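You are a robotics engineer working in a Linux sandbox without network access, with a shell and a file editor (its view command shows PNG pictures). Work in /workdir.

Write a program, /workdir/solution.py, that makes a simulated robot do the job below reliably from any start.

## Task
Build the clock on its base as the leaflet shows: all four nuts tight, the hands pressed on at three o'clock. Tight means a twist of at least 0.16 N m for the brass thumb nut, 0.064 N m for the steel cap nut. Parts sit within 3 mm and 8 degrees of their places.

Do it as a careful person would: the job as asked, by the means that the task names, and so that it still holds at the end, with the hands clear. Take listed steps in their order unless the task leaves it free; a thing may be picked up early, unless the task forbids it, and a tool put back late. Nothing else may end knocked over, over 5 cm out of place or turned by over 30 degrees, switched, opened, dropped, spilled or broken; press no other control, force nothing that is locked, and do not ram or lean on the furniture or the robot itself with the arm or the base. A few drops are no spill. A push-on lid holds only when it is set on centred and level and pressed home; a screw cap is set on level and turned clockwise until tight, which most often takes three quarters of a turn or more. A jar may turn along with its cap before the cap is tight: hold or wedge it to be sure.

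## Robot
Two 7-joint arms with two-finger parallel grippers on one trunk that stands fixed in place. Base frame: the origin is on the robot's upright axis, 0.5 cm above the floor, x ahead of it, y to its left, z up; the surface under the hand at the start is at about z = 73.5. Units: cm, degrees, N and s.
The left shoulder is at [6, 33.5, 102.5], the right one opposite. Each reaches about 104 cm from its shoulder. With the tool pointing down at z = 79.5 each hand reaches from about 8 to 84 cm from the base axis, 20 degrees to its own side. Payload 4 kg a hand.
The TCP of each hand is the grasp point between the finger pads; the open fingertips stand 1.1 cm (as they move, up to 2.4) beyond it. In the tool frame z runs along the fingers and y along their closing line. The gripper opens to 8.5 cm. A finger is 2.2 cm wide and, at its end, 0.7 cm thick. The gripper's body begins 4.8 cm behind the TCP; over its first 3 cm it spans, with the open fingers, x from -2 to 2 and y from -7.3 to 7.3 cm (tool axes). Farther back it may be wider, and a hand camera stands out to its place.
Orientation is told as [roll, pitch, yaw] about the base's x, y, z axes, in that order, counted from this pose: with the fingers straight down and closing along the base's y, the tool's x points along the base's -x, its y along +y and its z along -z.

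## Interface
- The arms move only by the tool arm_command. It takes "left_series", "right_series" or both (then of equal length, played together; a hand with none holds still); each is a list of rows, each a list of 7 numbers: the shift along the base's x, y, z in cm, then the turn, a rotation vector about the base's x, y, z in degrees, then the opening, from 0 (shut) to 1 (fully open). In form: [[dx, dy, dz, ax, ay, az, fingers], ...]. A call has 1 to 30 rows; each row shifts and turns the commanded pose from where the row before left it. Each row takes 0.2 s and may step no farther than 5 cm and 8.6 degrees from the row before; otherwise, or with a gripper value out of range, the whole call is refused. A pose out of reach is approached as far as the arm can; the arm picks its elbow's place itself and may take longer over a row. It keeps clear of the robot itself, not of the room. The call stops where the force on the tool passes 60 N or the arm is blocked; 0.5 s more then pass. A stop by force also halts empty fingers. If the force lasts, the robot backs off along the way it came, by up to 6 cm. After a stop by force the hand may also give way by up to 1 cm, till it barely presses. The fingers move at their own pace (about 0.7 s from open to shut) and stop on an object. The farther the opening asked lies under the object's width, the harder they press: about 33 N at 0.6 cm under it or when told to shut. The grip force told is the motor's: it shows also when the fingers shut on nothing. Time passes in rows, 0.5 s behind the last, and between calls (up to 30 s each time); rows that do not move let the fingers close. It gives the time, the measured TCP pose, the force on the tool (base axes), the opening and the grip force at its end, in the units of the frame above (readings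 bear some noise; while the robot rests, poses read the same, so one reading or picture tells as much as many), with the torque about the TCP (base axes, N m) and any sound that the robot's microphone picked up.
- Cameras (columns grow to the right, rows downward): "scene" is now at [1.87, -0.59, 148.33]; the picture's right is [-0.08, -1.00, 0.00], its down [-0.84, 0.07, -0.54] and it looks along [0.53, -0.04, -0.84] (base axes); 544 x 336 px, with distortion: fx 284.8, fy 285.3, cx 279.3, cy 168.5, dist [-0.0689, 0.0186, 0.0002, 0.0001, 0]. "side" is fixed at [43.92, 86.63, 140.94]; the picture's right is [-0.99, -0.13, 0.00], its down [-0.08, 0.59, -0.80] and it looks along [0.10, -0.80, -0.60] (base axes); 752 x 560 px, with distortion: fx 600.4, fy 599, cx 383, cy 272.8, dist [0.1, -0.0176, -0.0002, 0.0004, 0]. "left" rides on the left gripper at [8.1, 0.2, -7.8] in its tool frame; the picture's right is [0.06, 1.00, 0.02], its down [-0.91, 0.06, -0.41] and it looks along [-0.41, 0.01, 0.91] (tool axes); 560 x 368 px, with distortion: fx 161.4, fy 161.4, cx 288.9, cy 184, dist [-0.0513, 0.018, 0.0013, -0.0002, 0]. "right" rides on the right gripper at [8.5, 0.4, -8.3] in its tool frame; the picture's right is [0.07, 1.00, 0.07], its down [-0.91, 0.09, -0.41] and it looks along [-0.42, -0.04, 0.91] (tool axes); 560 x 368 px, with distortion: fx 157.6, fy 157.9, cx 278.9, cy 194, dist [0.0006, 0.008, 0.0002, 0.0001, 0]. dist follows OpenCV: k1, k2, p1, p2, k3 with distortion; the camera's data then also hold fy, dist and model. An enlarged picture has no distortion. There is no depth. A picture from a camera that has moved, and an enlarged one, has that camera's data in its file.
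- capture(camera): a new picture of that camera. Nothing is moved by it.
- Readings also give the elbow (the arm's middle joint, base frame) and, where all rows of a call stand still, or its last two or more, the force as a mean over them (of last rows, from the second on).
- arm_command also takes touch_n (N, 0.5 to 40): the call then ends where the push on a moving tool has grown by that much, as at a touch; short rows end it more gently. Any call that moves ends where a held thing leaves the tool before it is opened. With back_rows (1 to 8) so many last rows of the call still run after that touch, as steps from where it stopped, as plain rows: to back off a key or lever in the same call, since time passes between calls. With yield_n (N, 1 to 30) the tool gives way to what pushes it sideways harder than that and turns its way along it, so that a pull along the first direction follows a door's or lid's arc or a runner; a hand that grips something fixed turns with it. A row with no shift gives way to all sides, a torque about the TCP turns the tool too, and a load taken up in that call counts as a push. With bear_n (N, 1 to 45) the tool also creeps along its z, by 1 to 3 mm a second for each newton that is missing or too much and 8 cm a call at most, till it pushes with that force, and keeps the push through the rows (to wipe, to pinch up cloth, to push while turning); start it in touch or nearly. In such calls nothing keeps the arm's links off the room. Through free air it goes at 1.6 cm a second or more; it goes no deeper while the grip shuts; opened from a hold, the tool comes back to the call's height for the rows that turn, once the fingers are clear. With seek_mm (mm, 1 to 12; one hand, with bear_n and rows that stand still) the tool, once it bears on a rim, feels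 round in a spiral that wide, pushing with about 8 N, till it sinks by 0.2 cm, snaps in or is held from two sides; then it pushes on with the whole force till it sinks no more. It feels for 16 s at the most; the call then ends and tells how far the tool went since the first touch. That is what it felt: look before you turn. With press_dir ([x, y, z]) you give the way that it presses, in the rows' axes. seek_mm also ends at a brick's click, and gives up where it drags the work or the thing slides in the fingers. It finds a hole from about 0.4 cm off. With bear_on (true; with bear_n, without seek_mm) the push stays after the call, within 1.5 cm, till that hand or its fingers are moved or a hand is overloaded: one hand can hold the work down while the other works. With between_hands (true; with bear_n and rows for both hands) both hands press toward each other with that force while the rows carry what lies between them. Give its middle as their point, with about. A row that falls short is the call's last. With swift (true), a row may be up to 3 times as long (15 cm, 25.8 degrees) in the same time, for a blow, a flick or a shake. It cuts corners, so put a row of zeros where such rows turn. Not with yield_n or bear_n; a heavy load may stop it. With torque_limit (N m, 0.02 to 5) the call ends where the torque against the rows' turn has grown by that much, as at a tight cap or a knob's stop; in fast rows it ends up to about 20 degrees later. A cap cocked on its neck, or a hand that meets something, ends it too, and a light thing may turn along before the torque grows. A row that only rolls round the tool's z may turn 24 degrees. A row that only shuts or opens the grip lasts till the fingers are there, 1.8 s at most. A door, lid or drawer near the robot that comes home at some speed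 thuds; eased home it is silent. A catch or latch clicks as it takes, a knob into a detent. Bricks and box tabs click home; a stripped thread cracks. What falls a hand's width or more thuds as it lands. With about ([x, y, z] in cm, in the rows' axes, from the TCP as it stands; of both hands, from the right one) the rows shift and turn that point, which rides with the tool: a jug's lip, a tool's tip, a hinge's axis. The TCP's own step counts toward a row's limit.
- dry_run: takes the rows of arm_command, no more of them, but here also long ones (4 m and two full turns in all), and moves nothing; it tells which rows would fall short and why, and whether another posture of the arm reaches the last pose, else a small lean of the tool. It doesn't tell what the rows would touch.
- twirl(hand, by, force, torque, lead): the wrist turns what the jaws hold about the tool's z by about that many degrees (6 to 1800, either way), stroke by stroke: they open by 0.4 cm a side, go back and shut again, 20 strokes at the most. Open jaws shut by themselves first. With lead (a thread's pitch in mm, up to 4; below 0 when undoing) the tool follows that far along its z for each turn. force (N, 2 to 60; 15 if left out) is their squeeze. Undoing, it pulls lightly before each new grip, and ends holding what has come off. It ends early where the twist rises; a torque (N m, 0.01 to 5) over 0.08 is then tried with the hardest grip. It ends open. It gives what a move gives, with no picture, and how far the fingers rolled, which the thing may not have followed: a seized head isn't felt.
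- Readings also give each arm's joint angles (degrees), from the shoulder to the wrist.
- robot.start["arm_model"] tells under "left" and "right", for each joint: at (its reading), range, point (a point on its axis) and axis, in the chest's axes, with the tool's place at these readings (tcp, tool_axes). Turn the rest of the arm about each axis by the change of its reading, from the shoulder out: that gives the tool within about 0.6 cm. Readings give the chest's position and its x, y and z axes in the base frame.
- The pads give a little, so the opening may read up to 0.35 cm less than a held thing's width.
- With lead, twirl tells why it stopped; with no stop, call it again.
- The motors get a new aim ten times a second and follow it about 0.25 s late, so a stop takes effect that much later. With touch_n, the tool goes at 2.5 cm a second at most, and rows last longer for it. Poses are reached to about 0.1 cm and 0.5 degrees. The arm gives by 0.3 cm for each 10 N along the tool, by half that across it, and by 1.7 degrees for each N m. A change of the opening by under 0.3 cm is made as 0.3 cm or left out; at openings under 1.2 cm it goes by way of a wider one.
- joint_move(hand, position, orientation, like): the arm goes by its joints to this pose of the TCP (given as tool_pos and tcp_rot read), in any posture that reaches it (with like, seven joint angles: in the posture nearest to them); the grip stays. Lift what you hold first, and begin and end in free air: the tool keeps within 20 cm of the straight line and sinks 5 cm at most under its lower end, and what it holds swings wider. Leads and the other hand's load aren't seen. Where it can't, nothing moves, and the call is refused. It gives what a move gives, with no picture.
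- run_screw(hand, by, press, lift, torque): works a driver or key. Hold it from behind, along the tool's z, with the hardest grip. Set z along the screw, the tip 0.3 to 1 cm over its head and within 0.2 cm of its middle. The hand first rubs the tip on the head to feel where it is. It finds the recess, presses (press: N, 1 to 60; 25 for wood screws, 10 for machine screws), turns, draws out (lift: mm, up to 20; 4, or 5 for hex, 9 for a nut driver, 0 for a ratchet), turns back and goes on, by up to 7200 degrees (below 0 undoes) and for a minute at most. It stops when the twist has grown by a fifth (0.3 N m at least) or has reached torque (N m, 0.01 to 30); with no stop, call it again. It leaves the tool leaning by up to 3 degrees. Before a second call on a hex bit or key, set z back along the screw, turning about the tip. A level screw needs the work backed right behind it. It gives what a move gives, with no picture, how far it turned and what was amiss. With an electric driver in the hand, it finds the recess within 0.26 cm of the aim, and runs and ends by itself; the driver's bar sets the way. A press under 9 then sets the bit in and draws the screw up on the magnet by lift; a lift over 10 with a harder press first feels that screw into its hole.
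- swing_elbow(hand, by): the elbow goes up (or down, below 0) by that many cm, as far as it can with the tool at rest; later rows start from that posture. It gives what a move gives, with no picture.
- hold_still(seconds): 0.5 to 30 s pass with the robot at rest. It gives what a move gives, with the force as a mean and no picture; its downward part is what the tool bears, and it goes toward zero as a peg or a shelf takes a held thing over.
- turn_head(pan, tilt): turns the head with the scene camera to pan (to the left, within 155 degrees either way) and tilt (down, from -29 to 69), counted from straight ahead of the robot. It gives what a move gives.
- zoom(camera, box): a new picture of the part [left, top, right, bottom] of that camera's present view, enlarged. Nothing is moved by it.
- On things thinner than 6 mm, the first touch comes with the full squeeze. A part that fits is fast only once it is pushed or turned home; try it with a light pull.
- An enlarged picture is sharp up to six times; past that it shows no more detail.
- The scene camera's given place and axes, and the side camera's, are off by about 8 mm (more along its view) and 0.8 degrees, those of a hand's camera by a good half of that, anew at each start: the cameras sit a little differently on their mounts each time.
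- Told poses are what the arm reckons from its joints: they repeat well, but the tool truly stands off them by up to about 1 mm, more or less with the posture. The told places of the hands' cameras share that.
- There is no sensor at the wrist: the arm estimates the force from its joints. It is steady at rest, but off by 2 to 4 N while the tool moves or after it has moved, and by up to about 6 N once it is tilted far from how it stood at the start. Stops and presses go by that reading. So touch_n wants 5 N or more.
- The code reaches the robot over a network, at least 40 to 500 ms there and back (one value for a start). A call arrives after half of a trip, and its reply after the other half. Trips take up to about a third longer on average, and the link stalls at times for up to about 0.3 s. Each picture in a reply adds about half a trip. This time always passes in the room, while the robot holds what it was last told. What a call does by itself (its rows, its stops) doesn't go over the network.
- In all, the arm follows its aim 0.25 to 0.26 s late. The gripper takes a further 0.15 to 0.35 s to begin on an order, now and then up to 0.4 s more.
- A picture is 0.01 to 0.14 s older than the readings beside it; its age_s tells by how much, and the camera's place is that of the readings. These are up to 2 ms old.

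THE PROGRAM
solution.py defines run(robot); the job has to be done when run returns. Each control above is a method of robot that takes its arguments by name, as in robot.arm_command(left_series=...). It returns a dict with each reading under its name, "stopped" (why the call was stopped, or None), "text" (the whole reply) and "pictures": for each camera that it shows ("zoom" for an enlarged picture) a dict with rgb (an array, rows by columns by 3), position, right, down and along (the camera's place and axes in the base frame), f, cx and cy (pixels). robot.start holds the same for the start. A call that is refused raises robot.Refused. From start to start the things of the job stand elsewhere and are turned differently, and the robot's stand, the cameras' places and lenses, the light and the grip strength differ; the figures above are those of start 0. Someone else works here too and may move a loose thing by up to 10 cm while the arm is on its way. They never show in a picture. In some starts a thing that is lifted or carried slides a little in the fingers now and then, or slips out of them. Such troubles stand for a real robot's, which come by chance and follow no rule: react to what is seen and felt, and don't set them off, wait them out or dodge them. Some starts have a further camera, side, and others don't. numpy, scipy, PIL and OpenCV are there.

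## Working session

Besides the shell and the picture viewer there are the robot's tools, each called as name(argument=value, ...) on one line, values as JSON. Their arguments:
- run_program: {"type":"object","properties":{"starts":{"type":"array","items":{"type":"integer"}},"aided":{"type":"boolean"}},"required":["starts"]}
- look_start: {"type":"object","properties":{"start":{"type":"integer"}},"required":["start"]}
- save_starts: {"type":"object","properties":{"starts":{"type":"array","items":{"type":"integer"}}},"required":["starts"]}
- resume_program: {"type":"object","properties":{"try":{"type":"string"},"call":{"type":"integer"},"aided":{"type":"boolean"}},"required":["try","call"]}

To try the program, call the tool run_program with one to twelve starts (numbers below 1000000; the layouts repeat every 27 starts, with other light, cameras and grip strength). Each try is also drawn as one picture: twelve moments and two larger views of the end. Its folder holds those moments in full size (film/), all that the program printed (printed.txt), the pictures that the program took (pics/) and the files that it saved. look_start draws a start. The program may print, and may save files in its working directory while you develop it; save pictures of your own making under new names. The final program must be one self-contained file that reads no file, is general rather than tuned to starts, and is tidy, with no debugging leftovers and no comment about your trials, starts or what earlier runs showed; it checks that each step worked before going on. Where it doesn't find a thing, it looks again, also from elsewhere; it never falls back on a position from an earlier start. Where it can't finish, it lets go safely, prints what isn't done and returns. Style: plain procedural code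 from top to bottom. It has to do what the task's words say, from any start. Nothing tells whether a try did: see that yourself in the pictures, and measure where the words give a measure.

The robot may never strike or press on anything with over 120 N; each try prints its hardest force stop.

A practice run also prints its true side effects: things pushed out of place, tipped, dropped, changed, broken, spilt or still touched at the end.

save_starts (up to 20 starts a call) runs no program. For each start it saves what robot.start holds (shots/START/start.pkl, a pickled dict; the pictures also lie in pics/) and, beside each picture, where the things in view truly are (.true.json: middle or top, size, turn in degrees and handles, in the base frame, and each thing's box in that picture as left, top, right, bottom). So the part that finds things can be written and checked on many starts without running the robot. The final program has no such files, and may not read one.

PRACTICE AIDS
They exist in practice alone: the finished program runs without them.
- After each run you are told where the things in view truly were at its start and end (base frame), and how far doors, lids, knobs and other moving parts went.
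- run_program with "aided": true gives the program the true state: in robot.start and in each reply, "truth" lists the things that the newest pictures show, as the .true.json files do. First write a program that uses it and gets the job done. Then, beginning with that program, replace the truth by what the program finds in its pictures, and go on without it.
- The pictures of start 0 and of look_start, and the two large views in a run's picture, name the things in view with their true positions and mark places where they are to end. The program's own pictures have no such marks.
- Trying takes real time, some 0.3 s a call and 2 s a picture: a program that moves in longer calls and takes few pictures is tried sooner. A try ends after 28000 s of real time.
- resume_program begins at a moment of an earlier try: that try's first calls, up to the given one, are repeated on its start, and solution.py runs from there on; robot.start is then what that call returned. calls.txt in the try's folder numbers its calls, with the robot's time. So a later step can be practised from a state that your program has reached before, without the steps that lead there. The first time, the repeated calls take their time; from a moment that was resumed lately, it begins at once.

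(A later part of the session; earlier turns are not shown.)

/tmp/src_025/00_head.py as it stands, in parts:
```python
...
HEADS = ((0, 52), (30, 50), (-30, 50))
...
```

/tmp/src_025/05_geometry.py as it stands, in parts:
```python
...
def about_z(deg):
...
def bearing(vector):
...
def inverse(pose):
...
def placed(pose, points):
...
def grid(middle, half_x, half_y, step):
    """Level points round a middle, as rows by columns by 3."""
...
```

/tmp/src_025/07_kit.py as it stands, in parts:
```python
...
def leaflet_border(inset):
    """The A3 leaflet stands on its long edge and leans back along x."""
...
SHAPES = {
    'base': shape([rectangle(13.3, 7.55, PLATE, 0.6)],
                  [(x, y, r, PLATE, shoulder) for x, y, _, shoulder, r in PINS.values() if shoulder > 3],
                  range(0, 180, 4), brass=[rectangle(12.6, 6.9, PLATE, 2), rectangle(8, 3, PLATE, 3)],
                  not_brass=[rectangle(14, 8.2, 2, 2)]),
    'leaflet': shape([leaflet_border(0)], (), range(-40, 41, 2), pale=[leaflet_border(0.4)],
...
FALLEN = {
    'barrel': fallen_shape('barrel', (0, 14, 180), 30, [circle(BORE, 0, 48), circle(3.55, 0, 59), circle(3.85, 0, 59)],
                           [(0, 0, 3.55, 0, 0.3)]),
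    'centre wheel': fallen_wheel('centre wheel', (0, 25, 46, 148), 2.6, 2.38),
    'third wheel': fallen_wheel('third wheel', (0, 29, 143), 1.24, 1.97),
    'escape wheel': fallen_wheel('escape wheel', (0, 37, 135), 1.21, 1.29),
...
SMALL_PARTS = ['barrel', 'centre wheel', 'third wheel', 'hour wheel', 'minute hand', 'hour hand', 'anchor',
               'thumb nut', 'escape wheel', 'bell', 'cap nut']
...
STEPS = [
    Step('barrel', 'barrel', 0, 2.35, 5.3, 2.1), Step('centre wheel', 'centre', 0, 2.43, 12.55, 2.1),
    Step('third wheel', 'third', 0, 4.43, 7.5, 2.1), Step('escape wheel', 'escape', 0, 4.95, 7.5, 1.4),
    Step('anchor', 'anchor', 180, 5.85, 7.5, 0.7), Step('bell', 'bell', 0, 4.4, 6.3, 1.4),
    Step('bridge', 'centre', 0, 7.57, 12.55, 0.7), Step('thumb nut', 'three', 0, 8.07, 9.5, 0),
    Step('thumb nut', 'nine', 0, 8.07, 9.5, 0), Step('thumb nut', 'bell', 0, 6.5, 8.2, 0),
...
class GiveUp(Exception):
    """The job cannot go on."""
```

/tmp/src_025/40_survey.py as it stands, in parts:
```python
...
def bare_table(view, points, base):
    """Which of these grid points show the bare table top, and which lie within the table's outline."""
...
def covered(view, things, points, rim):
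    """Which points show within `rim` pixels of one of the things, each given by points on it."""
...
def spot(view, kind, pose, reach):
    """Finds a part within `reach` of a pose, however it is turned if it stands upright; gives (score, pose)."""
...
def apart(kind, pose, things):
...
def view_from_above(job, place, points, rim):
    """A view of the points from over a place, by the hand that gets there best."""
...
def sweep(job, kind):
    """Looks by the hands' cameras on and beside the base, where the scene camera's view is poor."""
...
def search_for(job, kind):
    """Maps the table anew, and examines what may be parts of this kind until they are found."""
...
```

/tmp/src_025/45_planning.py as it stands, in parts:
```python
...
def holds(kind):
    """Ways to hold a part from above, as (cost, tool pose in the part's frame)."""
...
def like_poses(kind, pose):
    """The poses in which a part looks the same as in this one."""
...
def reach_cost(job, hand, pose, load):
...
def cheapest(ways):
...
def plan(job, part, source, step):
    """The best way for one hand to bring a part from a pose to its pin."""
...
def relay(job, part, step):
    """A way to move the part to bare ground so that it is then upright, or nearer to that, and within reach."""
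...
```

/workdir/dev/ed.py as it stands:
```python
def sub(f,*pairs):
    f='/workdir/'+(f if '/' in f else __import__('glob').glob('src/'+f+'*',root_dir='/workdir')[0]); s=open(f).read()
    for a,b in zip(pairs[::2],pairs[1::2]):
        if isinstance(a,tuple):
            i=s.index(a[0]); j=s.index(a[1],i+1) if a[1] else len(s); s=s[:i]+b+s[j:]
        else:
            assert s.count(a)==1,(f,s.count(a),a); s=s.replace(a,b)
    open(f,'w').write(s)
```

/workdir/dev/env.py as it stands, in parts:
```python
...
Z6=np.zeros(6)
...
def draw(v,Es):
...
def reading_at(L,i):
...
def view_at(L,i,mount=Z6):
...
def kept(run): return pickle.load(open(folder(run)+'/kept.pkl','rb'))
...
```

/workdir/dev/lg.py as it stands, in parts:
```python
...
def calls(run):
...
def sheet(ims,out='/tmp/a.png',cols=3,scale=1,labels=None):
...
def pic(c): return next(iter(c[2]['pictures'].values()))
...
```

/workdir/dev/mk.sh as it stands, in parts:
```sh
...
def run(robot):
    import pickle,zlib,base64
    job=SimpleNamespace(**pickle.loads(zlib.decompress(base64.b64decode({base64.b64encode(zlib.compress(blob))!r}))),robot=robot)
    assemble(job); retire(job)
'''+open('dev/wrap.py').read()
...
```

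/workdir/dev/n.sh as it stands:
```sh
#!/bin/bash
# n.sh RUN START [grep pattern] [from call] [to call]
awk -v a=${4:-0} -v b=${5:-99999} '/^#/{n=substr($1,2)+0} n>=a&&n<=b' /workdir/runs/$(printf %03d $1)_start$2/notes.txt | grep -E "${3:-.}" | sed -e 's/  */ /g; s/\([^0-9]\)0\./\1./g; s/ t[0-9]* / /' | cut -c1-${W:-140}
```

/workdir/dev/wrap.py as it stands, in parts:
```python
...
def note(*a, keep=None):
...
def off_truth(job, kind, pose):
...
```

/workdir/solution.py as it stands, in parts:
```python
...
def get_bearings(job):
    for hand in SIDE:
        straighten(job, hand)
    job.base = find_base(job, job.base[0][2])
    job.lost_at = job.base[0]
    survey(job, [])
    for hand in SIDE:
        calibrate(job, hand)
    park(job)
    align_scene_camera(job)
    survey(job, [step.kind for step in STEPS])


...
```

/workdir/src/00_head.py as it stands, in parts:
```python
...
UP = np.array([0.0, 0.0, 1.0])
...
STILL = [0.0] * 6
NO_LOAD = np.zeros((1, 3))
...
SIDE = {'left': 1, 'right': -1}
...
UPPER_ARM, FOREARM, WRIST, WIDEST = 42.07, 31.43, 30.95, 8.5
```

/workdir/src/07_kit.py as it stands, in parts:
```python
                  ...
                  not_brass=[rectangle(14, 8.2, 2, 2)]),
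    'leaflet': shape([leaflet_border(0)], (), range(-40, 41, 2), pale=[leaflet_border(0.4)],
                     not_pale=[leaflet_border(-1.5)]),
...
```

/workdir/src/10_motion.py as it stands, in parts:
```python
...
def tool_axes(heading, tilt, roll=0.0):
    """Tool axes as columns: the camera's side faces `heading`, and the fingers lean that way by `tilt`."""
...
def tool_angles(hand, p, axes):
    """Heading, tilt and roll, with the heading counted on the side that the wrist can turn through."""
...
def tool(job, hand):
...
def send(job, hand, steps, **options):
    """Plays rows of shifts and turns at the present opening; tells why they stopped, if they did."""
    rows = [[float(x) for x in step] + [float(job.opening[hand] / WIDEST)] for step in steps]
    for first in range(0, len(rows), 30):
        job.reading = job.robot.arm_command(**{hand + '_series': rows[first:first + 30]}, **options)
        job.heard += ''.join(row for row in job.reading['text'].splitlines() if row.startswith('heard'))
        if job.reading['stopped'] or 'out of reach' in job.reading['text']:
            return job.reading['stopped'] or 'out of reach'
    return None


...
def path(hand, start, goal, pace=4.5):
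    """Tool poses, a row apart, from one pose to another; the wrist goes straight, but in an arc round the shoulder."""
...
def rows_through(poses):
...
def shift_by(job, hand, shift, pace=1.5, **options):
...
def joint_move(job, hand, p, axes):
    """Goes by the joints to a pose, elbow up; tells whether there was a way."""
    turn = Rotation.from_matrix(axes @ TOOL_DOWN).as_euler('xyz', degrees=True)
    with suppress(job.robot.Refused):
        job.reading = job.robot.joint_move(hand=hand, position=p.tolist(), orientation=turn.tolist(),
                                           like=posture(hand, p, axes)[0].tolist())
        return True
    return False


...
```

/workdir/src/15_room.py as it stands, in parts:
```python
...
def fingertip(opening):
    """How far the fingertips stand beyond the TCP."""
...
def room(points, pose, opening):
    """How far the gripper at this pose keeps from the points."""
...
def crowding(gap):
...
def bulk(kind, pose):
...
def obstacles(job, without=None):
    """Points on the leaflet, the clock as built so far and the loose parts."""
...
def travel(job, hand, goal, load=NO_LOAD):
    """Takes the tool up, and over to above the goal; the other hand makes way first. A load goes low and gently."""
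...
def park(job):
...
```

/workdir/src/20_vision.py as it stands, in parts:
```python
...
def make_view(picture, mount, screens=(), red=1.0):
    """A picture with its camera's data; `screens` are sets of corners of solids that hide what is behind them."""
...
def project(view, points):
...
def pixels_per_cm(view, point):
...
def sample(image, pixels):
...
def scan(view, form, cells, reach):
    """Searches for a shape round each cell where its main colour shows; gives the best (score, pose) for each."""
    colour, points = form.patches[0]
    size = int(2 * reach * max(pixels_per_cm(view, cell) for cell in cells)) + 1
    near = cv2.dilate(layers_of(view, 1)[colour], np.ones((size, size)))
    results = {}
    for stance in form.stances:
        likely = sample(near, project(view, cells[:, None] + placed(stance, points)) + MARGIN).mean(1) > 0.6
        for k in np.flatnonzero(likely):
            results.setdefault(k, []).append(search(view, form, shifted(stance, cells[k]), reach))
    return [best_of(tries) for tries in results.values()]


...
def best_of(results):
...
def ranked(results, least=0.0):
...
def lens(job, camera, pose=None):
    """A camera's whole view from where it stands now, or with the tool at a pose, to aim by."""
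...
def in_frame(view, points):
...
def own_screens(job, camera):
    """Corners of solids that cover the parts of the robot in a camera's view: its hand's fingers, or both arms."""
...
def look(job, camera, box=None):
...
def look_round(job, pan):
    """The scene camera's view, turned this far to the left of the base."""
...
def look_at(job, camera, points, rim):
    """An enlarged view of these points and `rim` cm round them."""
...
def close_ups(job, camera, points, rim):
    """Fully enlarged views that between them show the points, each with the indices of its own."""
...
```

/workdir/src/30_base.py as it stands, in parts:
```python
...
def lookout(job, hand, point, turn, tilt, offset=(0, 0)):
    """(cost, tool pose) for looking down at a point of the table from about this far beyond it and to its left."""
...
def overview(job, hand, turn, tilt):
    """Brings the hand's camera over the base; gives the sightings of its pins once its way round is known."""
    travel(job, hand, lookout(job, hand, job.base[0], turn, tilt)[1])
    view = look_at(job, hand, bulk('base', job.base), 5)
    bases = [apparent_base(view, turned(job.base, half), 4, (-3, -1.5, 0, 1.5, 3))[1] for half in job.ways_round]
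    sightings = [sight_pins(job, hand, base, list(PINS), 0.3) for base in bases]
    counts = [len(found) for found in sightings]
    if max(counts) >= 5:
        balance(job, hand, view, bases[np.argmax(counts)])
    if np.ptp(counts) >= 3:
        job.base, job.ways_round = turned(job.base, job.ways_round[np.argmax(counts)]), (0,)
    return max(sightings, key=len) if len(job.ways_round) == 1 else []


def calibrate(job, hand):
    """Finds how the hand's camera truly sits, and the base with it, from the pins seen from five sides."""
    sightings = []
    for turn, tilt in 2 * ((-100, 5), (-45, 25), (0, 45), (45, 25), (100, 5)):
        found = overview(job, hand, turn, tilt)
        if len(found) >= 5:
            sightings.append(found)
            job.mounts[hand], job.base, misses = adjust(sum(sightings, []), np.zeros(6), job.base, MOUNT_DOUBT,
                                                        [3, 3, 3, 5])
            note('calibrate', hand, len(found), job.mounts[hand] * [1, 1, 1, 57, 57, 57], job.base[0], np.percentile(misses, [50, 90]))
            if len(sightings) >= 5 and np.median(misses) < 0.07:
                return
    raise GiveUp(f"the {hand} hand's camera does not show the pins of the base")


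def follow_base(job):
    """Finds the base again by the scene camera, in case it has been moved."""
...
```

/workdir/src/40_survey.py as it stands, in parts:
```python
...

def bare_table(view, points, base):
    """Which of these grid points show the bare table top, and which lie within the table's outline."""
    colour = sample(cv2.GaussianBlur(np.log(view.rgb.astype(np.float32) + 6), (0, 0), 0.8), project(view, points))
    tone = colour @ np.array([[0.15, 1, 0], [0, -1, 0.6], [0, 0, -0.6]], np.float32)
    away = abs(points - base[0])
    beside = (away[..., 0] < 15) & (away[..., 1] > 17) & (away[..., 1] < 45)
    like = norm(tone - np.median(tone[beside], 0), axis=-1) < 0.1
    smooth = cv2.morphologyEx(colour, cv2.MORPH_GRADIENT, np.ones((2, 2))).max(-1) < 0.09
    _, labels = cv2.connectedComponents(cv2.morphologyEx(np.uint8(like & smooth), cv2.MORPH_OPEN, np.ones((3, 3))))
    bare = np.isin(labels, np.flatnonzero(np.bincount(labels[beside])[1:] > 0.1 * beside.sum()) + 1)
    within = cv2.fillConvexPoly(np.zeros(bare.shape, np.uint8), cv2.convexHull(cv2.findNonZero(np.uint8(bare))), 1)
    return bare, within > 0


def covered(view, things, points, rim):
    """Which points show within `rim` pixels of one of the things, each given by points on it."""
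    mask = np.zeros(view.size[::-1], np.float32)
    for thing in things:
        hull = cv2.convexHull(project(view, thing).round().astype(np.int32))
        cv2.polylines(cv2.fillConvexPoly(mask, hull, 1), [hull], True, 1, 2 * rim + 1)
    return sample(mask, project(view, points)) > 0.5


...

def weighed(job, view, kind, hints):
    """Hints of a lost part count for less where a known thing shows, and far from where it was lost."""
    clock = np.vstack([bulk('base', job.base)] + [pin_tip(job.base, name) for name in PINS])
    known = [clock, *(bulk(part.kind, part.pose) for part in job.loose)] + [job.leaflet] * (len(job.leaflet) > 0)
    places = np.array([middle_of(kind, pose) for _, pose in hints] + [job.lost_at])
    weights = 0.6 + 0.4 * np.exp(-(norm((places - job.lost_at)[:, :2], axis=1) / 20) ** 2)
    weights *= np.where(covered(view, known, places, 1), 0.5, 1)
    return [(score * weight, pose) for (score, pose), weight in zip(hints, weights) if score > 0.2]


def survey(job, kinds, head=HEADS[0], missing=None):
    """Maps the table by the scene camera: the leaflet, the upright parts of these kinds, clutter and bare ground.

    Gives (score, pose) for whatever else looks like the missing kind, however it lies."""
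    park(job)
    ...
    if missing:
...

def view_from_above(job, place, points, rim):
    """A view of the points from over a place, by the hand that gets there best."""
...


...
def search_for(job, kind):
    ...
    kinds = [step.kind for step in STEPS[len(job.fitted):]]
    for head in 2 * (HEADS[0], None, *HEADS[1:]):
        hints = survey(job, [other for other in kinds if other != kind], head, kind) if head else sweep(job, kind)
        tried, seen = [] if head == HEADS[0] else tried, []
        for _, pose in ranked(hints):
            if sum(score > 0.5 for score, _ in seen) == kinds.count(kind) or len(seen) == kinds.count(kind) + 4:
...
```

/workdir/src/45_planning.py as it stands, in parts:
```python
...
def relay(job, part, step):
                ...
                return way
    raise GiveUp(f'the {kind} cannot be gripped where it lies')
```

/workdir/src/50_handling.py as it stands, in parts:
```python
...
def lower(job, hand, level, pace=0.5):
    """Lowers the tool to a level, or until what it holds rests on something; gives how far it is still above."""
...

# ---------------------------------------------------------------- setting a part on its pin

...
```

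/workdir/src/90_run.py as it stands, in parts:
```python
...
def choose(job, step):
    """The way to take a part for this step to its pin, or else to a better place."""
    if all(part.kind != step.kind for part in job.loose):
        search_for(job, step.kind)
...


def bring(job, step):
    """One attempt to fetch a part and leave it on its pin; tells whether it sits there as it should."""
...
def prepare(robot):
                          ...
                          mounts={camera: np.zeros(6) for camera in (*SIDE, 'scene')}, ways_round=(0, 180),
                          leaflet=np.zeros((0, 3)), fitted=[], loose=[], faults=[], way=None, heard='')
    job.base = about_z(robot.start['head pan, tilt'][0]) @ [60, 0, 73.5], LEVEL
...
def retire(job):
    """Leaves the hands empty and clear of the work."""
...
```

```bash
cd /workdir && python3 - <<'P'
import sys; sys.path.insert(0,'dev')
from ed import sub
sub('40',("def bare_table(","def covered("),'''def bare_in(view, points, shown, typical):
    """Which of the grid points that a view shows are bare table top, as most of the `typical` ones are."""
    colour = sample(cv2.GaussianBlur(np.log(view.rgb.astype(np.float32) + 6), (0, 0), 0.8), project(view, points))
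    tone = colour @ np.array([[0.15, 1, 0], [0, -1, 0.6], [0, 0, -0.6]], np.float32)
    plain = shown & (norm(tone - np.median(tone[typical], 0), axis=-1) < 0.1)
    plain &= cv2.morphologyEx(colour, cv2.MORPH_GRADIENT, np.ones((2, 2))).max(-1) < 0.09
    _, labels = cv2.connectedComponents(cv2.morphologyEx(np.uint8(plain), cv2.MORPH_OPEN, np.ones((3, 3))))
    return np.isin(labels, np.flatnonzero(np.bincount(labels[typical])[1:] > 0.1 * typical.sum()) + 1)


def shrunk(mask, by):
    return cv2.erode(np.uint8(mask), np.ones((2 * by + 1,) * 2)) > 0


def chart(job, scene):
    """A grid on the table top, with the points that are bare, and each camera's view and share of the points.

    The parked hands' cameras fill in what the arms hide from the scene camera."""
    local = grid(0, 45, 85, 0.5)
    points = placed((job.base[0], about_z(bearing(job.base[0]))), local)
    shown = sample(scene.clear, project(scene, points)) > 0.99
    bare = bare_in(scene, points, shown, shown & (abs(local[..., 0]) < 15) & (abs(abs(local[..., 1]) - 31) < 14))
    shares = {'scene': (scene, shown)}
    hidden = ~shrunk(shown, 6) & (norm(local / [32, 58, 1], axis=-1, ord=4) < 1)
    for hand in SIDE:
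        near = norm(points - lens(job, hand).origin, axis=-1) < 66
        if (near & hidden).sum() > 100:
            view = look(job, hand)
            shown = near & (sample(view.clear, project(view, points)) > 0.99)
            if (shown & bare).sum() > 600:
                shares[hand] = view, shown & ~shrunk(shares['scene'][1], 6)
                bare |= shares[hand][1] & bare_in(view, points, shown, shown & bare)
    within = cv2.fillConvexPoly(np.zeros(bare.shape, np.uint8), cv2.convexHull(cv2.findNonZero(np.uint8(bare))), 1)
    return SimpleNamespace(points=points, bare=bare, within=within > 0, shares=shares)


''',
("def survey(","def view_from_above("),'''def candidates(job, table, camera, kinds, missing):
    """For each kind, the (score, pose) of what looks like it in a camera's share of the table."""
    view, share = table.shares[camera]
    coarse = table.points[::16, ::16][(table.within & ~shrunk(~share, 8))[::16, ::16]]
    known, results = fixtures(job), {kind: [] for kind in (*kinds, missing)}
    for kind in {'bridge', 'dial'} & set(results):
        results[kind] = scan(view, SHAPES[kind], coarse + 1.2 * UP * (kind == 'bridge'), 5)
        if kind != missing:
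            best = ranked((hint for hint in results[kind] if not covered(view, known, [hint[1][0]], 0)), 0.25)[:1]
            results[kind] = [(score + 0.1, spot(look_at(job, camera, bulk(kind, pose), 2), kind, pose, 1.5)[1])
                             for score, pose in best]
    known += [bulk('bridge', pose) for _, pose in results.get('bridge', []) if missing != 'bridge']
    busy = share & ~shrunk(table.bare | ~shrunk(table.within, 2), 3)
    cells = table.points[::6, ::6][busy[::6, ::6] & ~covered(view, known, table.points[::6, ::6] + UP, 0)]
    small = [kind for kind in SMALL_PARTS if kind in results]
    for close, group in close_ups(job, camera, cells, 4) if small else ():
        for kind in small:
            results[kind] += scan(close, FALLEN[kind] if kind == missing else SHAPES[kind], cells[group], 1.8)
    return results


def survey(job, kinds, pan=0, missing=None):
    """Maps the table: the leaflet, the upright parts of these kinds, clutter and bare ground.

    Gives (score, pose) for whatever else looks like the missing kind, however it lies."""
    park(job)
    scene = look_round(job, pan)
    if missing:
        follow_base(job)
    table = chart(job, scene)
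    score, pose = best_of(scan(scene, SHAPES['leaflet'], table.points[::16, ::16][table.within[::16, ::16]], 5))
    if score > 0.3:
        job.leaflet = placed(pose, np.vstack([leaflet_border(inset) for inset in np.arange(0, 14, 2)])[:, :3])
    note('table', list(table.shares), score, pose and pose[0], keep=(table.points[::2, ::2], table.bare[::2, ::2]))
    results = [(view, candidates(job, table, camera, kinds, missing)) for camera, (view, _) in table.shares.items()]
    found = []
    for kind in ('bridge', 'dial', *SMALL_PARTS):
        for score, pose, view in ranked(((*hint, view) for view, seen in results for hint in seen.get(kind, [])), 0.28):
            wanted = sum(name == kind for name, _ in found) < kinds.count(kind)
            if wanted and apart(kind, pose, found) and not covered(view, fixtures(job), [pose[0] + UP], 0):
                found.append((kind, pose))
                note('survey', kind, round(score, 2), pose[0], off_truth(job, kind, pose))
    job.loose = [SimpleNamespace(kind=kind, pose=pose, examined=False) for kind, pose in found]
    known = fixtures(job) + [bulk(*thing) for thing in found]
    explained = np.any([share & covered(view, known, table.points, 3) for view, share in table.shares.values()], 0)
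    job.clutter = table.points[table.within & ~table.bare & ~explained] + UP
    job.bare = table.points[::6, ::6][cv2.distanceTransform(np.uint8(table.bare), cv2.DIST_L2, 3)[::6, ::6] > 7]
    return [hint for view, seen in results for hint in weighed(job, view, missing, seen[missing])]


''',
"def weighed(",'''def fixtures(job):
    return [points for points in (bulk('base', job.base), job.leaflet) if len(points)]


def weighed(''',
"""    known = [clock, *(bulk(part.kind, part.pose) for part in job.loose)] + [job.leaflet] * (len(job.leaflet) > 0)
""","""    known = [clock, *fixtures(job), *(bulk(part.kind, part.pose) for part in job.loose)]
""",
'''    for head in 2 * (HEADS[0], None, *HEADS[1:]):
        hints = survey(job, [other for other in kinds if other != kind], head, kind) if head else sweep(job, kind)
        tried, seen = [] if head == HEADS[0] else tried, []
''','''    for pan in 2 * (0, None, 30, -30):
        hints = sweep(job, kind) if pan is None else survey(job, [name for name in kinds if name != kind], pan, kind)
        tried, seen = [] if pan == 0 else tried, []
''')
sub('20',"max(pixels_per_cm(view, cell) for cell in cells)) + 1","max((pixels_per_cm(view, cell) for cell in cells), default=0)) + 1",
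"    for stance in form.stances:\n        likely","    for stance in form.stances if len(cells) else ():\n        likely")
sub('07',"range(-40, 41, 2), pale","range(-90, 91, 2), pale")
P
grep -n "SIDE" src/*.py | grep -v "SIDE_GRIPS"
```

```text
src/00_head.py:21:SIDE = {'left': 1, 'right': -1}
src/00_head.py:22:SHOULDER = {hand: np.array([6.0, 33.3 * side, 102.5]) for hand, side in SIDE.items()}
src/10_motion.py:31:    side = SIDE[hand]
src/10_motion.py:116:    side = SIDE[hand]
src/20_vision.py:261:    if camera in SIDE:
src/20_vision.py:278:    if camera in SIDE:
src/20_vision.py:282:    for hand in SIDE:
src/30_base.py:80:        axes = tool_axes(ahead - turn * SIDE[hand], lean)
src/40_survey.py:27:    for hand in SIDE:
src/40_survey.py:141:    stations = {hand: lookout(job, hand, place, 0, 15) for hand in SIDE}
src/40_survey.py:142:    hand = min(SIDE, key=lambda side: stations[side][0] + (side != job.at_work))
src/40_survey.py:151:                for hand in SIDE}
src/40_survey.py:152:    hand = min(SIDE, key=lambda side: sum(cost for cost, _ in stations[side]) + (side != job.at_work))
src/45_planning.py:106:        for hand in SIDE if cost < best.cost else ():
src/45_planning.py:150:    for (cost, hold, width), hand in product(options, SIDE):
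src/60_nuts.py:7:    for (cost, hold), hand in product(holds(step.kind), SIDE):
src/70_anchor.py:16:    for hand, side, tilt, roll in product(SIDE, (1, -1), range(-36, 37, 12), (0, 6, -6)):
src/90_run.py:47:    job = SimpleNamespace(robot=robot, reading=robot.start, opening=dict.fromkeys(SIDE, WIDEST), at_work=None,
src/90_run.py:48:                          mounts={camera: np.zeros(6) for camera in (*SIDE, 'scene')}, ways_round=(0, 180),
src/90_run.py:52:    job.lenses = {hand: camera_of(make_view(robot.start['pictures'][hand], np.zeros(6))) for hand in SIDE}
src/90_run.py:53:    job.brackets = {hand: chain(inverse(tool(job, hand)), job.lenses[hand].told) for hand in SIDE}
src/90_run.py:58:    for hand in SIDE:
src/90_run.py:63:    for hand in SIDE:
```

```bash
cd /workdir && python3 - <<'P'
import sys; sys.path.insert(0,'dev')
from ed import sub
sub('40','''            results[kind] = [(score + 0.1, spot(look_at(job, camera, bulk(kind, pose), 2), kind, pose, 1.5)[1])
                             for score, pose in best]
''','''            results[kind] = [spot(look_at(job, camera, bulk(kind, pose), 2), kind, pose, 1.5) for _, pose in best]
''',
"lookout(job, hand, place, 0, 15) for hand in SIDE}\n    hand = min(SIDE,","lookout(job, hand, place, 0, 15) for hand in job.hands}\n    hand = min(job.hands,",
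"                for hand in SIDE}\n    hand = min(SIDE,","                for hand in job.hands}\n    hand = min(job.hands,",
"    for hand in SIDE:\n        near","    for hand in job.hands:\n        near")
sub('45',"for hand in SIDE if cost","for hand in job.hands if cost","product(options, SIDE)","product(options, job.hands)",
"    raise GiveUp(f'the {kind} cannot be gripped where it lies')\n","    return None\n")
sub('60',"holds(step.kind), SIDE)","holds(step.kind), job.hands)")
sub('70',"product(SIDE,","product(job.hands,")
sub('30','''    travel(job, hand, lookout(job, hand, job.base[0], turn, tilt)[1])
''','''    cost, station = lookout(job, hand, job.base[0], turn, tilt)
    if cost == np.inf:
        return []
    travel(job, hand, station)
''','''from the pins seen from five sides."""''','''from five views of the pins; false if it can't."""''',
'''                return
    raise GiveUp(f"the {hand} hand's camera does not show the pins of the base")
''','''                return True
    return False
''')
sub('50',"# ---------------------------------------------------------------- setting a part",'''def draw_out(job, part):
    """Slides the bridge lengthwise out of a gap that is too narrow for the fingers, by pressing on its leading end."""
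    around, ways = obstacles(job, part), []
    for pose in like_poses('bridge', part.pose):
        ahead = placed(inverse(pose), np.vstack([around, job.clutter])) - [20, 0, 1.5]
        in_way = (abs(ahead) < [8, 1.3, 1.4]).all(1).sum()
        for hand, heading, tilt in product(job.hands, range(0, 360, 90), (0, 20, 35)):
            axes = pose[1] @ tool_axes(heading, tilt)
            track = [(placed(pose, [x, 0, 0.5]) - axes @ [-min(1.1, tilt), 0, fingertip(0)], axes)
                     for x in range(9, 24, 2)]
            cost = max(reach_cost(job, hand, at, NO_LOAD) + crowding(room(around, at, 0)) for at in track)
            ways.append((cost + in_way + tilt / 20, hand, track))
    cost, hand, track = cheapest(ways)
    note('DRAW', cost, hand, tool_angles(hand, *track[0]), track[0][0], track[-1][0])
    if cost < np.inf:
        job.opening[hand] = 0.05
        travel(job, hand, track[0])
        lower(job, hand, track[0][0][2])
        send(job, hand, [STILL] * 4 + rows_through([track[0]] + path(hand, track[0], track[-1], 0.7)), bear_n=12,
             press_dir=[0, 0, -1])
        note('drawn', tool(job, hand)[0] - track[-1][0], job.reading[hand + '_force'])
        shift_by(job, hand, 4 * UP)


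# ---------------------------------------------------------------- setting a part''')
sub('90',("    if all(part.kind != step.kind","def bring"),'''    for attempt in range(3):
        if attempt or all(part.kind != step.kind for part in job.loose):
            search_for(job, step.kind)
        ways = [plan(job, part, part.pose, step) for part in job.loose if part.kind == step.kind]
        best = min(ways, key=lambda way: way.cost)
        way = best if best.cost < np.inf else relay(job, best.part, step)
        if way:
            return way
        if step.kind == 'bridge' and best.part.examined:
            draw_out(job, best.part)
    raise GiveUp(f'the {step.kind} cannot be gripped where it lies')


''',"fitted=[], loose=[],","hands=[], fitted=[], loose=[],",
'''    for hand in SIDE:
        calibrate(job, hand)
''','''    job.hands = [hand for hand in sorted(SIDE, key=lambda side: SIDE[side] * job.base[0][1]) if calibrate(job, hand)]
    if not job.hands:
        raise GiveUp("the hands' cameras do not show the pins of the base")
''')
sub('dev/mk.sh',"    assemble(job); retire(job)","    job.hands=getattr(job,'hands',list(SIDE)); assemble(job); retire(job)")
P
cat > /tmp/x_bridge.py <<'P'
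_assemble = assemble
def assemble(job):
    job.reading = job.robot.hold_still(seconds=0.5)
    job.opening = {hand: WIDEST for hand in SIDE}
    job.at_work = min(SIDE, key=lambda h: abs(job.reading[h + '_tool_pos'][1]))
    job.loose = [p for p in job.loose if p.kind != 'bridge']
    job.lost_at = np.array([55, 3, 75.])
    del STEPS[7:]
    _assemble(job)
P
dev/mk.sh 25_24 6 /tmp/x_bridge.py
```

```text
resume 025_start24 call 397
```

resume_program(try="025_start24", call=442, aided=true)

```text
start 24: the program ran to its end; ended at 966 s after 73 calls; force stops 0; side effects: none; picture: runs/028_start24/film.png
truly, at the start (base frame, cm): clock base middle [66.2, 3.2, 81.1], turned -101.0 degrees; spring barrel middle [57.1, -25.6, 75.8], turned -161.0 degrees; centre wheel middle [78.1, 33.5, 76.8], turned 77.0 degrees; copper third wheel middle [47.3, 44.9, 76.1], turned 74.0 degrees; steel escape wheel middle [47.5, 27.5, 76.0], turned 179.0 degrees; black anchor middle [50.0, 32.7, 75.5], turned 76.0 degrees; brass bridge middle [50.4, 2.1, 76.2], turned -88.0 degrees; clock bell middle [52.0, 19.5, 75.8], turned 19.0 degrees; small hour wheel middle [63.0, 51.1, 75.6], turned 129.0 degrees; dial ring middle [71.0, -26.4, 75.5], turned 68.0 degrees; brass thumb nut middle [75.0, 52.4, 75.3], turned -65.0 degrees; brass thumb nut middle [68.6, -15.8, 75.3], turned -75.0 degrees; brass thumb nut middle [56.0, -16.4, 75.3], turned -11.0 degrees; short hour hand middle [69.3, -42.9, 75.2], turned -153.0 degrees; long minute hand middle [55.3, -35.8, 75.2], turned -81.0 degrees; steel cap nut middle [49.5, -18.6, 75.5], turned 157.0 degrees
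truly, at the end (base frame, cm): clock base middle [66.2, 3.2, 81.1], turned -101.0 degrees; spring barrel middle [67.0, 7.5, 78.1], turned 152.0 degrees; centre wheel middle [66.2, 3.2, 79.2], turned 39.0 degrees; copper third wheel middle [65.5, -0.4, 80.5], turned -25.0 degrees; steel escape wheel middle [64.9, -3.7, 81.0], turned -166.0 degrees; black anchor middle [64.4, -6.2, 81.4], turned -101.0 degrees; brass bridge middle [66.1, 3.1, 82.6], turned -101.0 degrees; clock bell middle [73.1, 12.5, 80.3], turned 68.0 degrees; small hour wheel middle [63.0, 51.1, 75.6], turned 129.0 degrees; dial ring middle [71.0, -26.4, 75.5], turned 68.0 degrees; brass thumb nut middle [75.0, 52.4, 75.3], turned -65.0 degrees; brass thumb nut middle [68.6, -15.8, 75.3], turned -75.0 degrees; brass thumb nut middle [56.0, -16.4, 75.3], turned -11.0 degrees; short hour hand middle [69.3, -42.9, 75.2], turned -153.0 degrees; long minute hand middle [55.3, -35.8, 75.2], turned -81.0 degrees; steel cap nut middle [49.5, -18.6, 75.5], turned 157.0 degrees
```

```bash
cd /workdir && dev/n.sh 28 24 | grep -v "survey.*off \[ *-\?\.[0-9]* *-\?\.[0-9]"
```

```text
#1 state 6
#5 follow .76 [ .04 -.06 .07]
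#5 table ['scene'] .71 [87.61 4.8 74.69]
#12 examine bridge .9 lean .0 gap .59 [55.13 2.93 74.78] off [ .03 -.07 -.02] 180.0 tilt 0
#12 DRAW 4.13 left [82.96 -. . ] [56.23 11.86 77.7 ] [57.95 25.76 77.7 ]
#16 drawn [ .34 -.02 -.13] [.1, .5, 12.5]
#21 follow .76 [ .01 -.06 .1 ]
#21 table ['scene'] .71 [87.61 4.8 74.69]
#28 examine bridge .9 lean .0 gap .6 [57.43 16.79 74.8 ] off [ .03 -.01 -. ] 179.6 tilt 0
#28 == bridge centre direct left 7.07 [-95.43 -. . ] [-100.54 -. ] 2.2 3.6
#32 spot bridge .72 off [ .03 .01 -. ] 179.7 tilt 0
#36 inspect bridge .86 off [ .01 .05 -.13] 179.7 tilt 0 lean .0
#39 take bridge [ .04 -.04 .03] 2.19 False
#41 in hand bridge .83 [-. -.03 . ] lean .14 off [ .07 .04 -.11] -.3 tilt 0 2.19
#56 locate 6 [.01 .02 .02] [ . -. -.01] off [-.01 -.03 -.12] tilt 0
#57 in hand bridge .78 [-.01 .02 . ] lean .3 off [ .01 .07 -.09] .1 tilt 0 2.19
#60 in hand bridge .75 [-.05 .01 . ] lean .1 off [ .02 .13 -.15] -.4 tilt 0 2.19
#61 settle 1 .03 -.17
#62 gate 0 -.56 [-.2, .1, -1.9]
#65 lowered .12 0 [-.7, .0, -1.0] 2.19
#71 seated bridge 2 .66 [ .01 .01 -.1 ] .1 true off [ .09 .07 -.15] .5 tilt 0
#73 calls 73 real 144 cpu 25
```

```bash
cd /workdir && python3 - <<'P'
import sys; sys.path.insert(0,'dev')
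from ed import sub
sub('50',"- [20, 0, 1.5]","- [21, 0, 1.5]","< [8, 1.3, 1.4]","< [9, 1.3, 1.4]","range(9, 24, 2)","range(9, 26, 2)")
P
dev/mk.sh; cat >> solution.py <<'P'
del STEPS[4:]
P
sed -i 's/^    survey(job, \[step.kind for step in STEPS\])/    survey(job, ALLK)/; s/^del STEPS\[4:\]/ALLK = [s.kind for s in STEPS]; del STEPS[2:]/' solution.py; tail -2 solution.py
```

```text
    _pk.dump(w.log, open('log.pkl', 'wb')); _pk.dump(_KEPT, open('kept.pkl', 'wb')); open('notes.txt', 'w').write('\n'.join(_NOTES) + '\n')
ALLK = [s.kind for s in STEPS]; del STEPS[2:]
```

run_program(starts=[214,203], aided=true)

```text
start 214: the program ran to its end; ended at 269 s after 213 calls; force stops 0; side effects: none; picture: runs/029_start214/film.png
truly, at the start (base frame, cm): clock base middle [45.6, 46.9, 79.6], turned -49.0 degrees; spring barrel middle [22.7, 50.7, 74.3], turned -71.0 degrees; centre wheel middle [9.8, 79.6, 75.3], turned -63.0 degrees; copper third wheel middle [25.8, 91.0, 74.6], turned 78.0 degrees; steel escape wheel middle [33.6, 74.4, 75.5], turned -136.0 degrees; black anchor middle [53.5, 8.2, 74.1], turned -143.0 degrees; brass bridge middle [36.9, 35.8, 74.8], turned 139.0 degrees; clock bell middle [10.4, 70.1, 74.4], turned -172.0 degrees; small hour wheel middle [15.5, 60.0, 74.1], turned 46.0 degrees; dial ring middle [68.2, 25.4, 74.1], turned -21.0 degrees; brass thumb nut middle [39.1, 21.5, 73.9], turned -167.0 degrees; brass thumb nut middle [51.6, 24.8, 73.9], turned -42.0 degrees; brass thumb nut middle [18.4, 71.1, 73.9], turned -95.0 degrees; short hour hand middle [82.4, 30.7, 73.8], turned -154.0 degrees; long minute hand middle [70.3, 6.6, 73.8], turned -91.0 degrees; steel cap nut middle [44.9, 16.0, 74.0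], turned -161.0 degrees
truly, at the end (base frame, cm): clock base middle [45.6, 46.9, 79.6], turned -49.0 degrees; spring barrel middle [42.7, 50.3, 76.7], turned 6.0 degrees; centre wheel middle [45.6, 46.9, 77.7], turned -117.0 degrees; copper third wheel middle [25.8, 91.0, 74.6], turned 78.0 degrees; steel escape wheel middle [33.6, 74.4, 75.5], turned -136.0 degrees; black anchor middle [53.5, 8.2, 74.1], turned -143.0 degrees; brass bridge middle [36.9, 35.8, 74.8], turned 139.0 degrees; clock bell middle [10.4, 70.1, 74.4], turned -172.0 degrees; small hour wheel middle [15.5, 60.0, 74.1], turned 46.0 degrees; dial ring middle [68.2, 25.4, 74.1], turned -21.0 degrees; brass thumb nut middle [39.1, 21.5, 73.9], turned -167.0 degrees; brass thumb nut middle [51.6, 24.8, 73.9], turned -42.0 degrees; brass thumb nut middle [18.4, 71.1, 73.9], turned -95.0 degrees; long minute hand middle [70.3, 6.6, 73.8], turned -91.0 degrees; steel cap nut middle [44.9, 16.0, 74.0], turned -161.0 degrees
The clock is built.

start 203: the program ran to its end; ended at 233 s after 187 calls; force stops 0; side effects: none; picture: runs/029_start203/film.png
truly, at the start (base frame, cm): clock base middle [67.5, 26.1, 81.2], turned -63.0 degrees; spring barrel middle [43.4, 64.2, 76.0], turned -79.0 degrees; centre wheel middle [56.6, 55.1, 77.0], turned 58.0 degrees; copper third wheel middle [55.1, 43.0, 76.3], turned -175.0 degrees; steel escape wheel middle [75.1, 51.1, 76.2], turned 150.0 degrees; black anchor middle [59.5, 72.7, 75.7], turned 145.0 degrees; brass bridge middle [51.1, 22.0, 76.4], turned -77.0 degrees; clock bell middle [56.8, -6.5, 76.0], turned -25.0 degrees; small hour wheel middle [66.6, 5.8, 75.8], turned -171.0 degrees; dial ring middle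 [87.7, -0.7, 75.7], turned 89.0 degrees; brass thumb nut middle [55.1, 2.3, 75.5], turned 122.0 degrees; brass thumb nut middle [45.3, 40.6, 75.5], turned 173.0 degrees; brass thumb nut middle [60.8, -2.6, 75.5], turned -112.0 degrees; short hour hand middle [65.4, -21.2, 75.4], turned -16.0 degrees; long minute hand middle [70.6, -3.8, 75.4], turned -119.0 degrees; steel cap nut middle [55.5, 67.4, 75.7], turned -123.0 degrees
truly, at the end (base frame, cm): clock base middle [67.5, 26.1, 81.2], turned -63.0 degrees; spring barrel middle [65.5, 30.1, 78.3], turned -132.0 degrees; centre wheel middle [67.6, 26.2, 79.4], turned 2.0 degrees; copper third wheel middle [55.1, 43.0, 76.3], turned -175.0 degrees; steel escape wheel middle [75.1, 51.1, 76.2], turned 150.0 degrees; black anchor middle [59.5, 72.7, 75.7], turned 145.0 degrees; brass bridge middle [51.1, 22.0, 76.4], turned -77.0 degrees; clock bell middle [56.8, -6.5, 76.0], turned -25.0 degrees; small hour wheel middle [66.6, 5.8, 75.8], turned -171.0 degrees; dial ring middle [87.7, -0.7, 75.7], turned 89.0 degrees; brass thumb nut middle [55.1, 2.3, 75.5], turned 122.0 degrees; brass thumb nut middle [45.3, 40.6, 75.5], turned 173.0 degrees; brass thumb nut middle [60.8, -2.6, 75.5], turned -112.0 degrees; short hour hand middle [65.4, -21.2, 75.4], turned -16.0 degrees; long minute hand middle [70.6, -3.8, 75.4], turned -119.0 degrees; steel cap nut middle [55.5, 67.4, 75.7], turned -123.0 degrees
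The clock is built.
```

```bash
cd /workdir && dev/n.sh 29 214 "table|survey|==|LOST|examine|>>|calib"; echo; dev/n.sh 29 203 "table|survey|==|LOST|examine|>>"; grep capture runs/029_start214/calls.txt
```

```text
#9 table ['scene'] .34 [62.52 64.18 72.87]
#22 calibrate right 9 [-.02 -.01 -. .67 -.08 .03] [45.75 46.89 72.84] [.01 .01]
#30 calibrate right 12 [-.09 .34 .03 .66 -.07 -.02] [45.51 47.17 72.95] [.01 .02]
#38 calibrate right 10 [-.01 .39 -.2 .66 -.07 -.01] [45.5 47.09 73.19] [.02 .02]
#46 calibrate right 12 [ .09 .36 -.34 .54 -.15 .04] [45.52 47.01 73.34] [.02 .03]
#52 calibrate right 10 [ .11 .35 -.36 .5 -.18 .06] [45.52 47. 73.37] [.02 .04]
#61 calibrate left 10 [ .01 -. .02 .09 -.06 -.03] [45.19 47.11 74.18] [.01 .01]
#69 calibrate left 10 [-.06 .17 .07 .09 .01 -.12] [45.21 46.92 74.21] [.01 .02]
#76 calibrate left 12 [ .25 .01 .86 .13 .02 -.31] [45.53 46.9 73.41] [.01 .02]
#84 calibrate left 11 [ .29 -.01 .9 .12 -.03 -.39] [45.54 46.9 73.37] [.01 .03]
#93 calibrate left 10 [ .3 -.03 .92 .1 -.08 -.24] [45.55 46.9 73.35] [.01 .03]
#100 table ['scene', 'left'] .35 [61.92 64.01 73.35]
#140 survey bridge .72 [36.75 35.68 74.55] off [-.15 -.12 .05] .2 tilt 0
#140 survey dial .69 [67.99 25.35 73.35] off [-.21 -.05 .05] .3 tilt 0
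#140 survey barrel .64 [22.64 50.64 73.35] off [-.06 -.06 .05] tilt 0
#140 survey centre wheel .28 [ 9.99 79.63 73.35] off [.19 .03 .05] tilt 0
#140 survey hour wheel .7 [15.43 60. 73.35] off [-.07 -. .05] tilt 0
#140 survey minute hand .82 [66.89 6.59 73.35] off [-.21 -.06 .05] 1.0 tilt 0
#140 survey hour hand .81 [84.44 31.62 73.35] -
#140 survey anchor .71 [52.95 7.9 73.35] off [-.2 -.05 .05] -1.0 tilt 0
#140 survey thumb nut .83 [38.9 21.43 73.35] off [-.2 -.07 .05] tilt 0
#140 survey thumb nut .81 [51.53 24.76 73.35] off [-.07 -.04 .05] tilt 0
#140 survey thumb nut .78 [18.32 71.05 73.35] off [-.08 -.05 .05] tilt 0
#140 survey escape wheel .69 [34.33 74.18 73.35] off [ .73 -.22 -.95] tilt 0
#140 survey bell .71 [10.28 70.1 73.35] off [-.12 -. .05] tilt 0
#140 survey cap nut .71 [44.7 15.91 73.35] off [-.2 -.09 .05] tilt 0
#140 == barrel barrel direct left 4.01 [180. 12. .] [-99.4 12. ] 5.45 6.85
#176 == centre wheel centre direct left 1.25 [90. -. .] [40.64 -. ] 1.25 2.65

#9 table ['scene'] .62 [89.94 39.86 73.37]
#100 table ['scene', 'left'] .59 [91.14 39.93 75.02]
#118 survey bridge .69 [51. 21.98 76.22] off [-.1 -.02 .02] 179.9 tilt 0
#118 survey dial .83 [87.69 -.73 75.02] off [-.01 -.03 .02] -.2 tilt 0
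#118 survey barrel .71 [43.32 64.13 75.02] off [-.08 -.07 .02] tilt 0
#118 survey centre wheel .76 [56.55 55.16 75.02] off [-.05 .06 .02] tilt 0
#118 survey third wheel .78 [55. 42.99 75.02] off [-.1 -.01 .02] tilt 0
#118 survey hour wheel .77 [66.58 5.73 75.02] off [-.02 -.07 .02] tilt 0
#118 survey minute hand .78 [67.65 -2.32 75.02] off [-.15 -.07 .02] 1.0 tilt 0
#118 survey hour hand .78 [ 63.23 -20.59 75.02] off [-.12 .03 .02] .0 tilt 0
#118 survey anchor .76 [59.09 73.06 75.02] off [-.05 .12 .02] -1.0 tilt 0
#118 survey thumb nut .88 [55.01 2.31 75.02] off [-.09 .01 .02] tilt 0
#118 survey thumb nut .84 [60.77 -2.59 75.02] off [-.03 .01 .02] tilt 0
#118 survey thumb nut .81 [45.18 40.61 75.02] off [-.12 .01 .02] tilt 0
#118 survey escape wheel .7 [75.2 51.23 75.02] off [.1 .13 .02] tilt 0
#118 survey bell .75 [56.64 -6.55 75.02] off [-.16 -.05 .02] tilt 0
#118 survey cap nut .71 [55.44 67.46 75.02] off [-.06 .06 .02] tilt 0
#118 == barrel barrel direct left .89 [40. -. .] [-13.19 -. ] 5.45 6.85
#151 == centre wheel centre direct left 1.25 [20. -. .] [-33.16 -. ] 1.25 2.65
6 17.2 s capture
9 21.0 s capture
99 97.8 s capture
100 98.0 s capture
```

```bash
cd /workdir && python3 - <<'P'
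import sys; sys.path.insert(0,'dev')
from env import *
L=calls('29_214')
P,B=[k[2] for k in kept('29_214') if k[1]=='table'][1]
ims=[]
for i in (99,100):
    job=SimpleNamespace(reading=reading_at(L,i))
    v=make_view(pic(L[i]),Z6,own_screens(job,L[i][1]['camera']))
    ims+=[draw(v,[]),draw(v,[P[::2,::2][B[::2,::2]]])]
print([(i,L[i][1]['camera'][0]) for i in range(101,141)])
for p in ([9.8,79.6,75],[25.8,91,75]):
  for i in range(101,141):
    v=view_at(L,i)
    if L[i][1]['camera']=='left' and in_frame(v,np.array([p]))[0]: ims.append(draw(v,[]));print(i);break
sheet(ims,cols=2,scale=1.2)
P
```

```text
[(101, 's'), (102, 's'), (103, 's'), (104, 's'), (105, 's'), (106, 's'), (107, 's'), (108, 's'), (109, 's'), (110, 's'), (111, 's'), (112, 's'), (113, 's'), (114, 's'), (115, 's'), (116, 's'), (117, 's'), (118, 's'), (119, 's'), (120, 's'), (121, 'l'), (122, 'l'), (123, 'l'), (124, 'l'), (125, 'l'), (126, 'l'), (127, 'l'), (128, 'l'), (129, 'l'), (130, 'l'), (131, 'l'), (132, 'l'), (133, 'l'), (134, 'l'), (135, 'l'), (136, 'l'), (137, 'l'), (138, 'l'), (139, 'l'), (140, 'l')]
122
```

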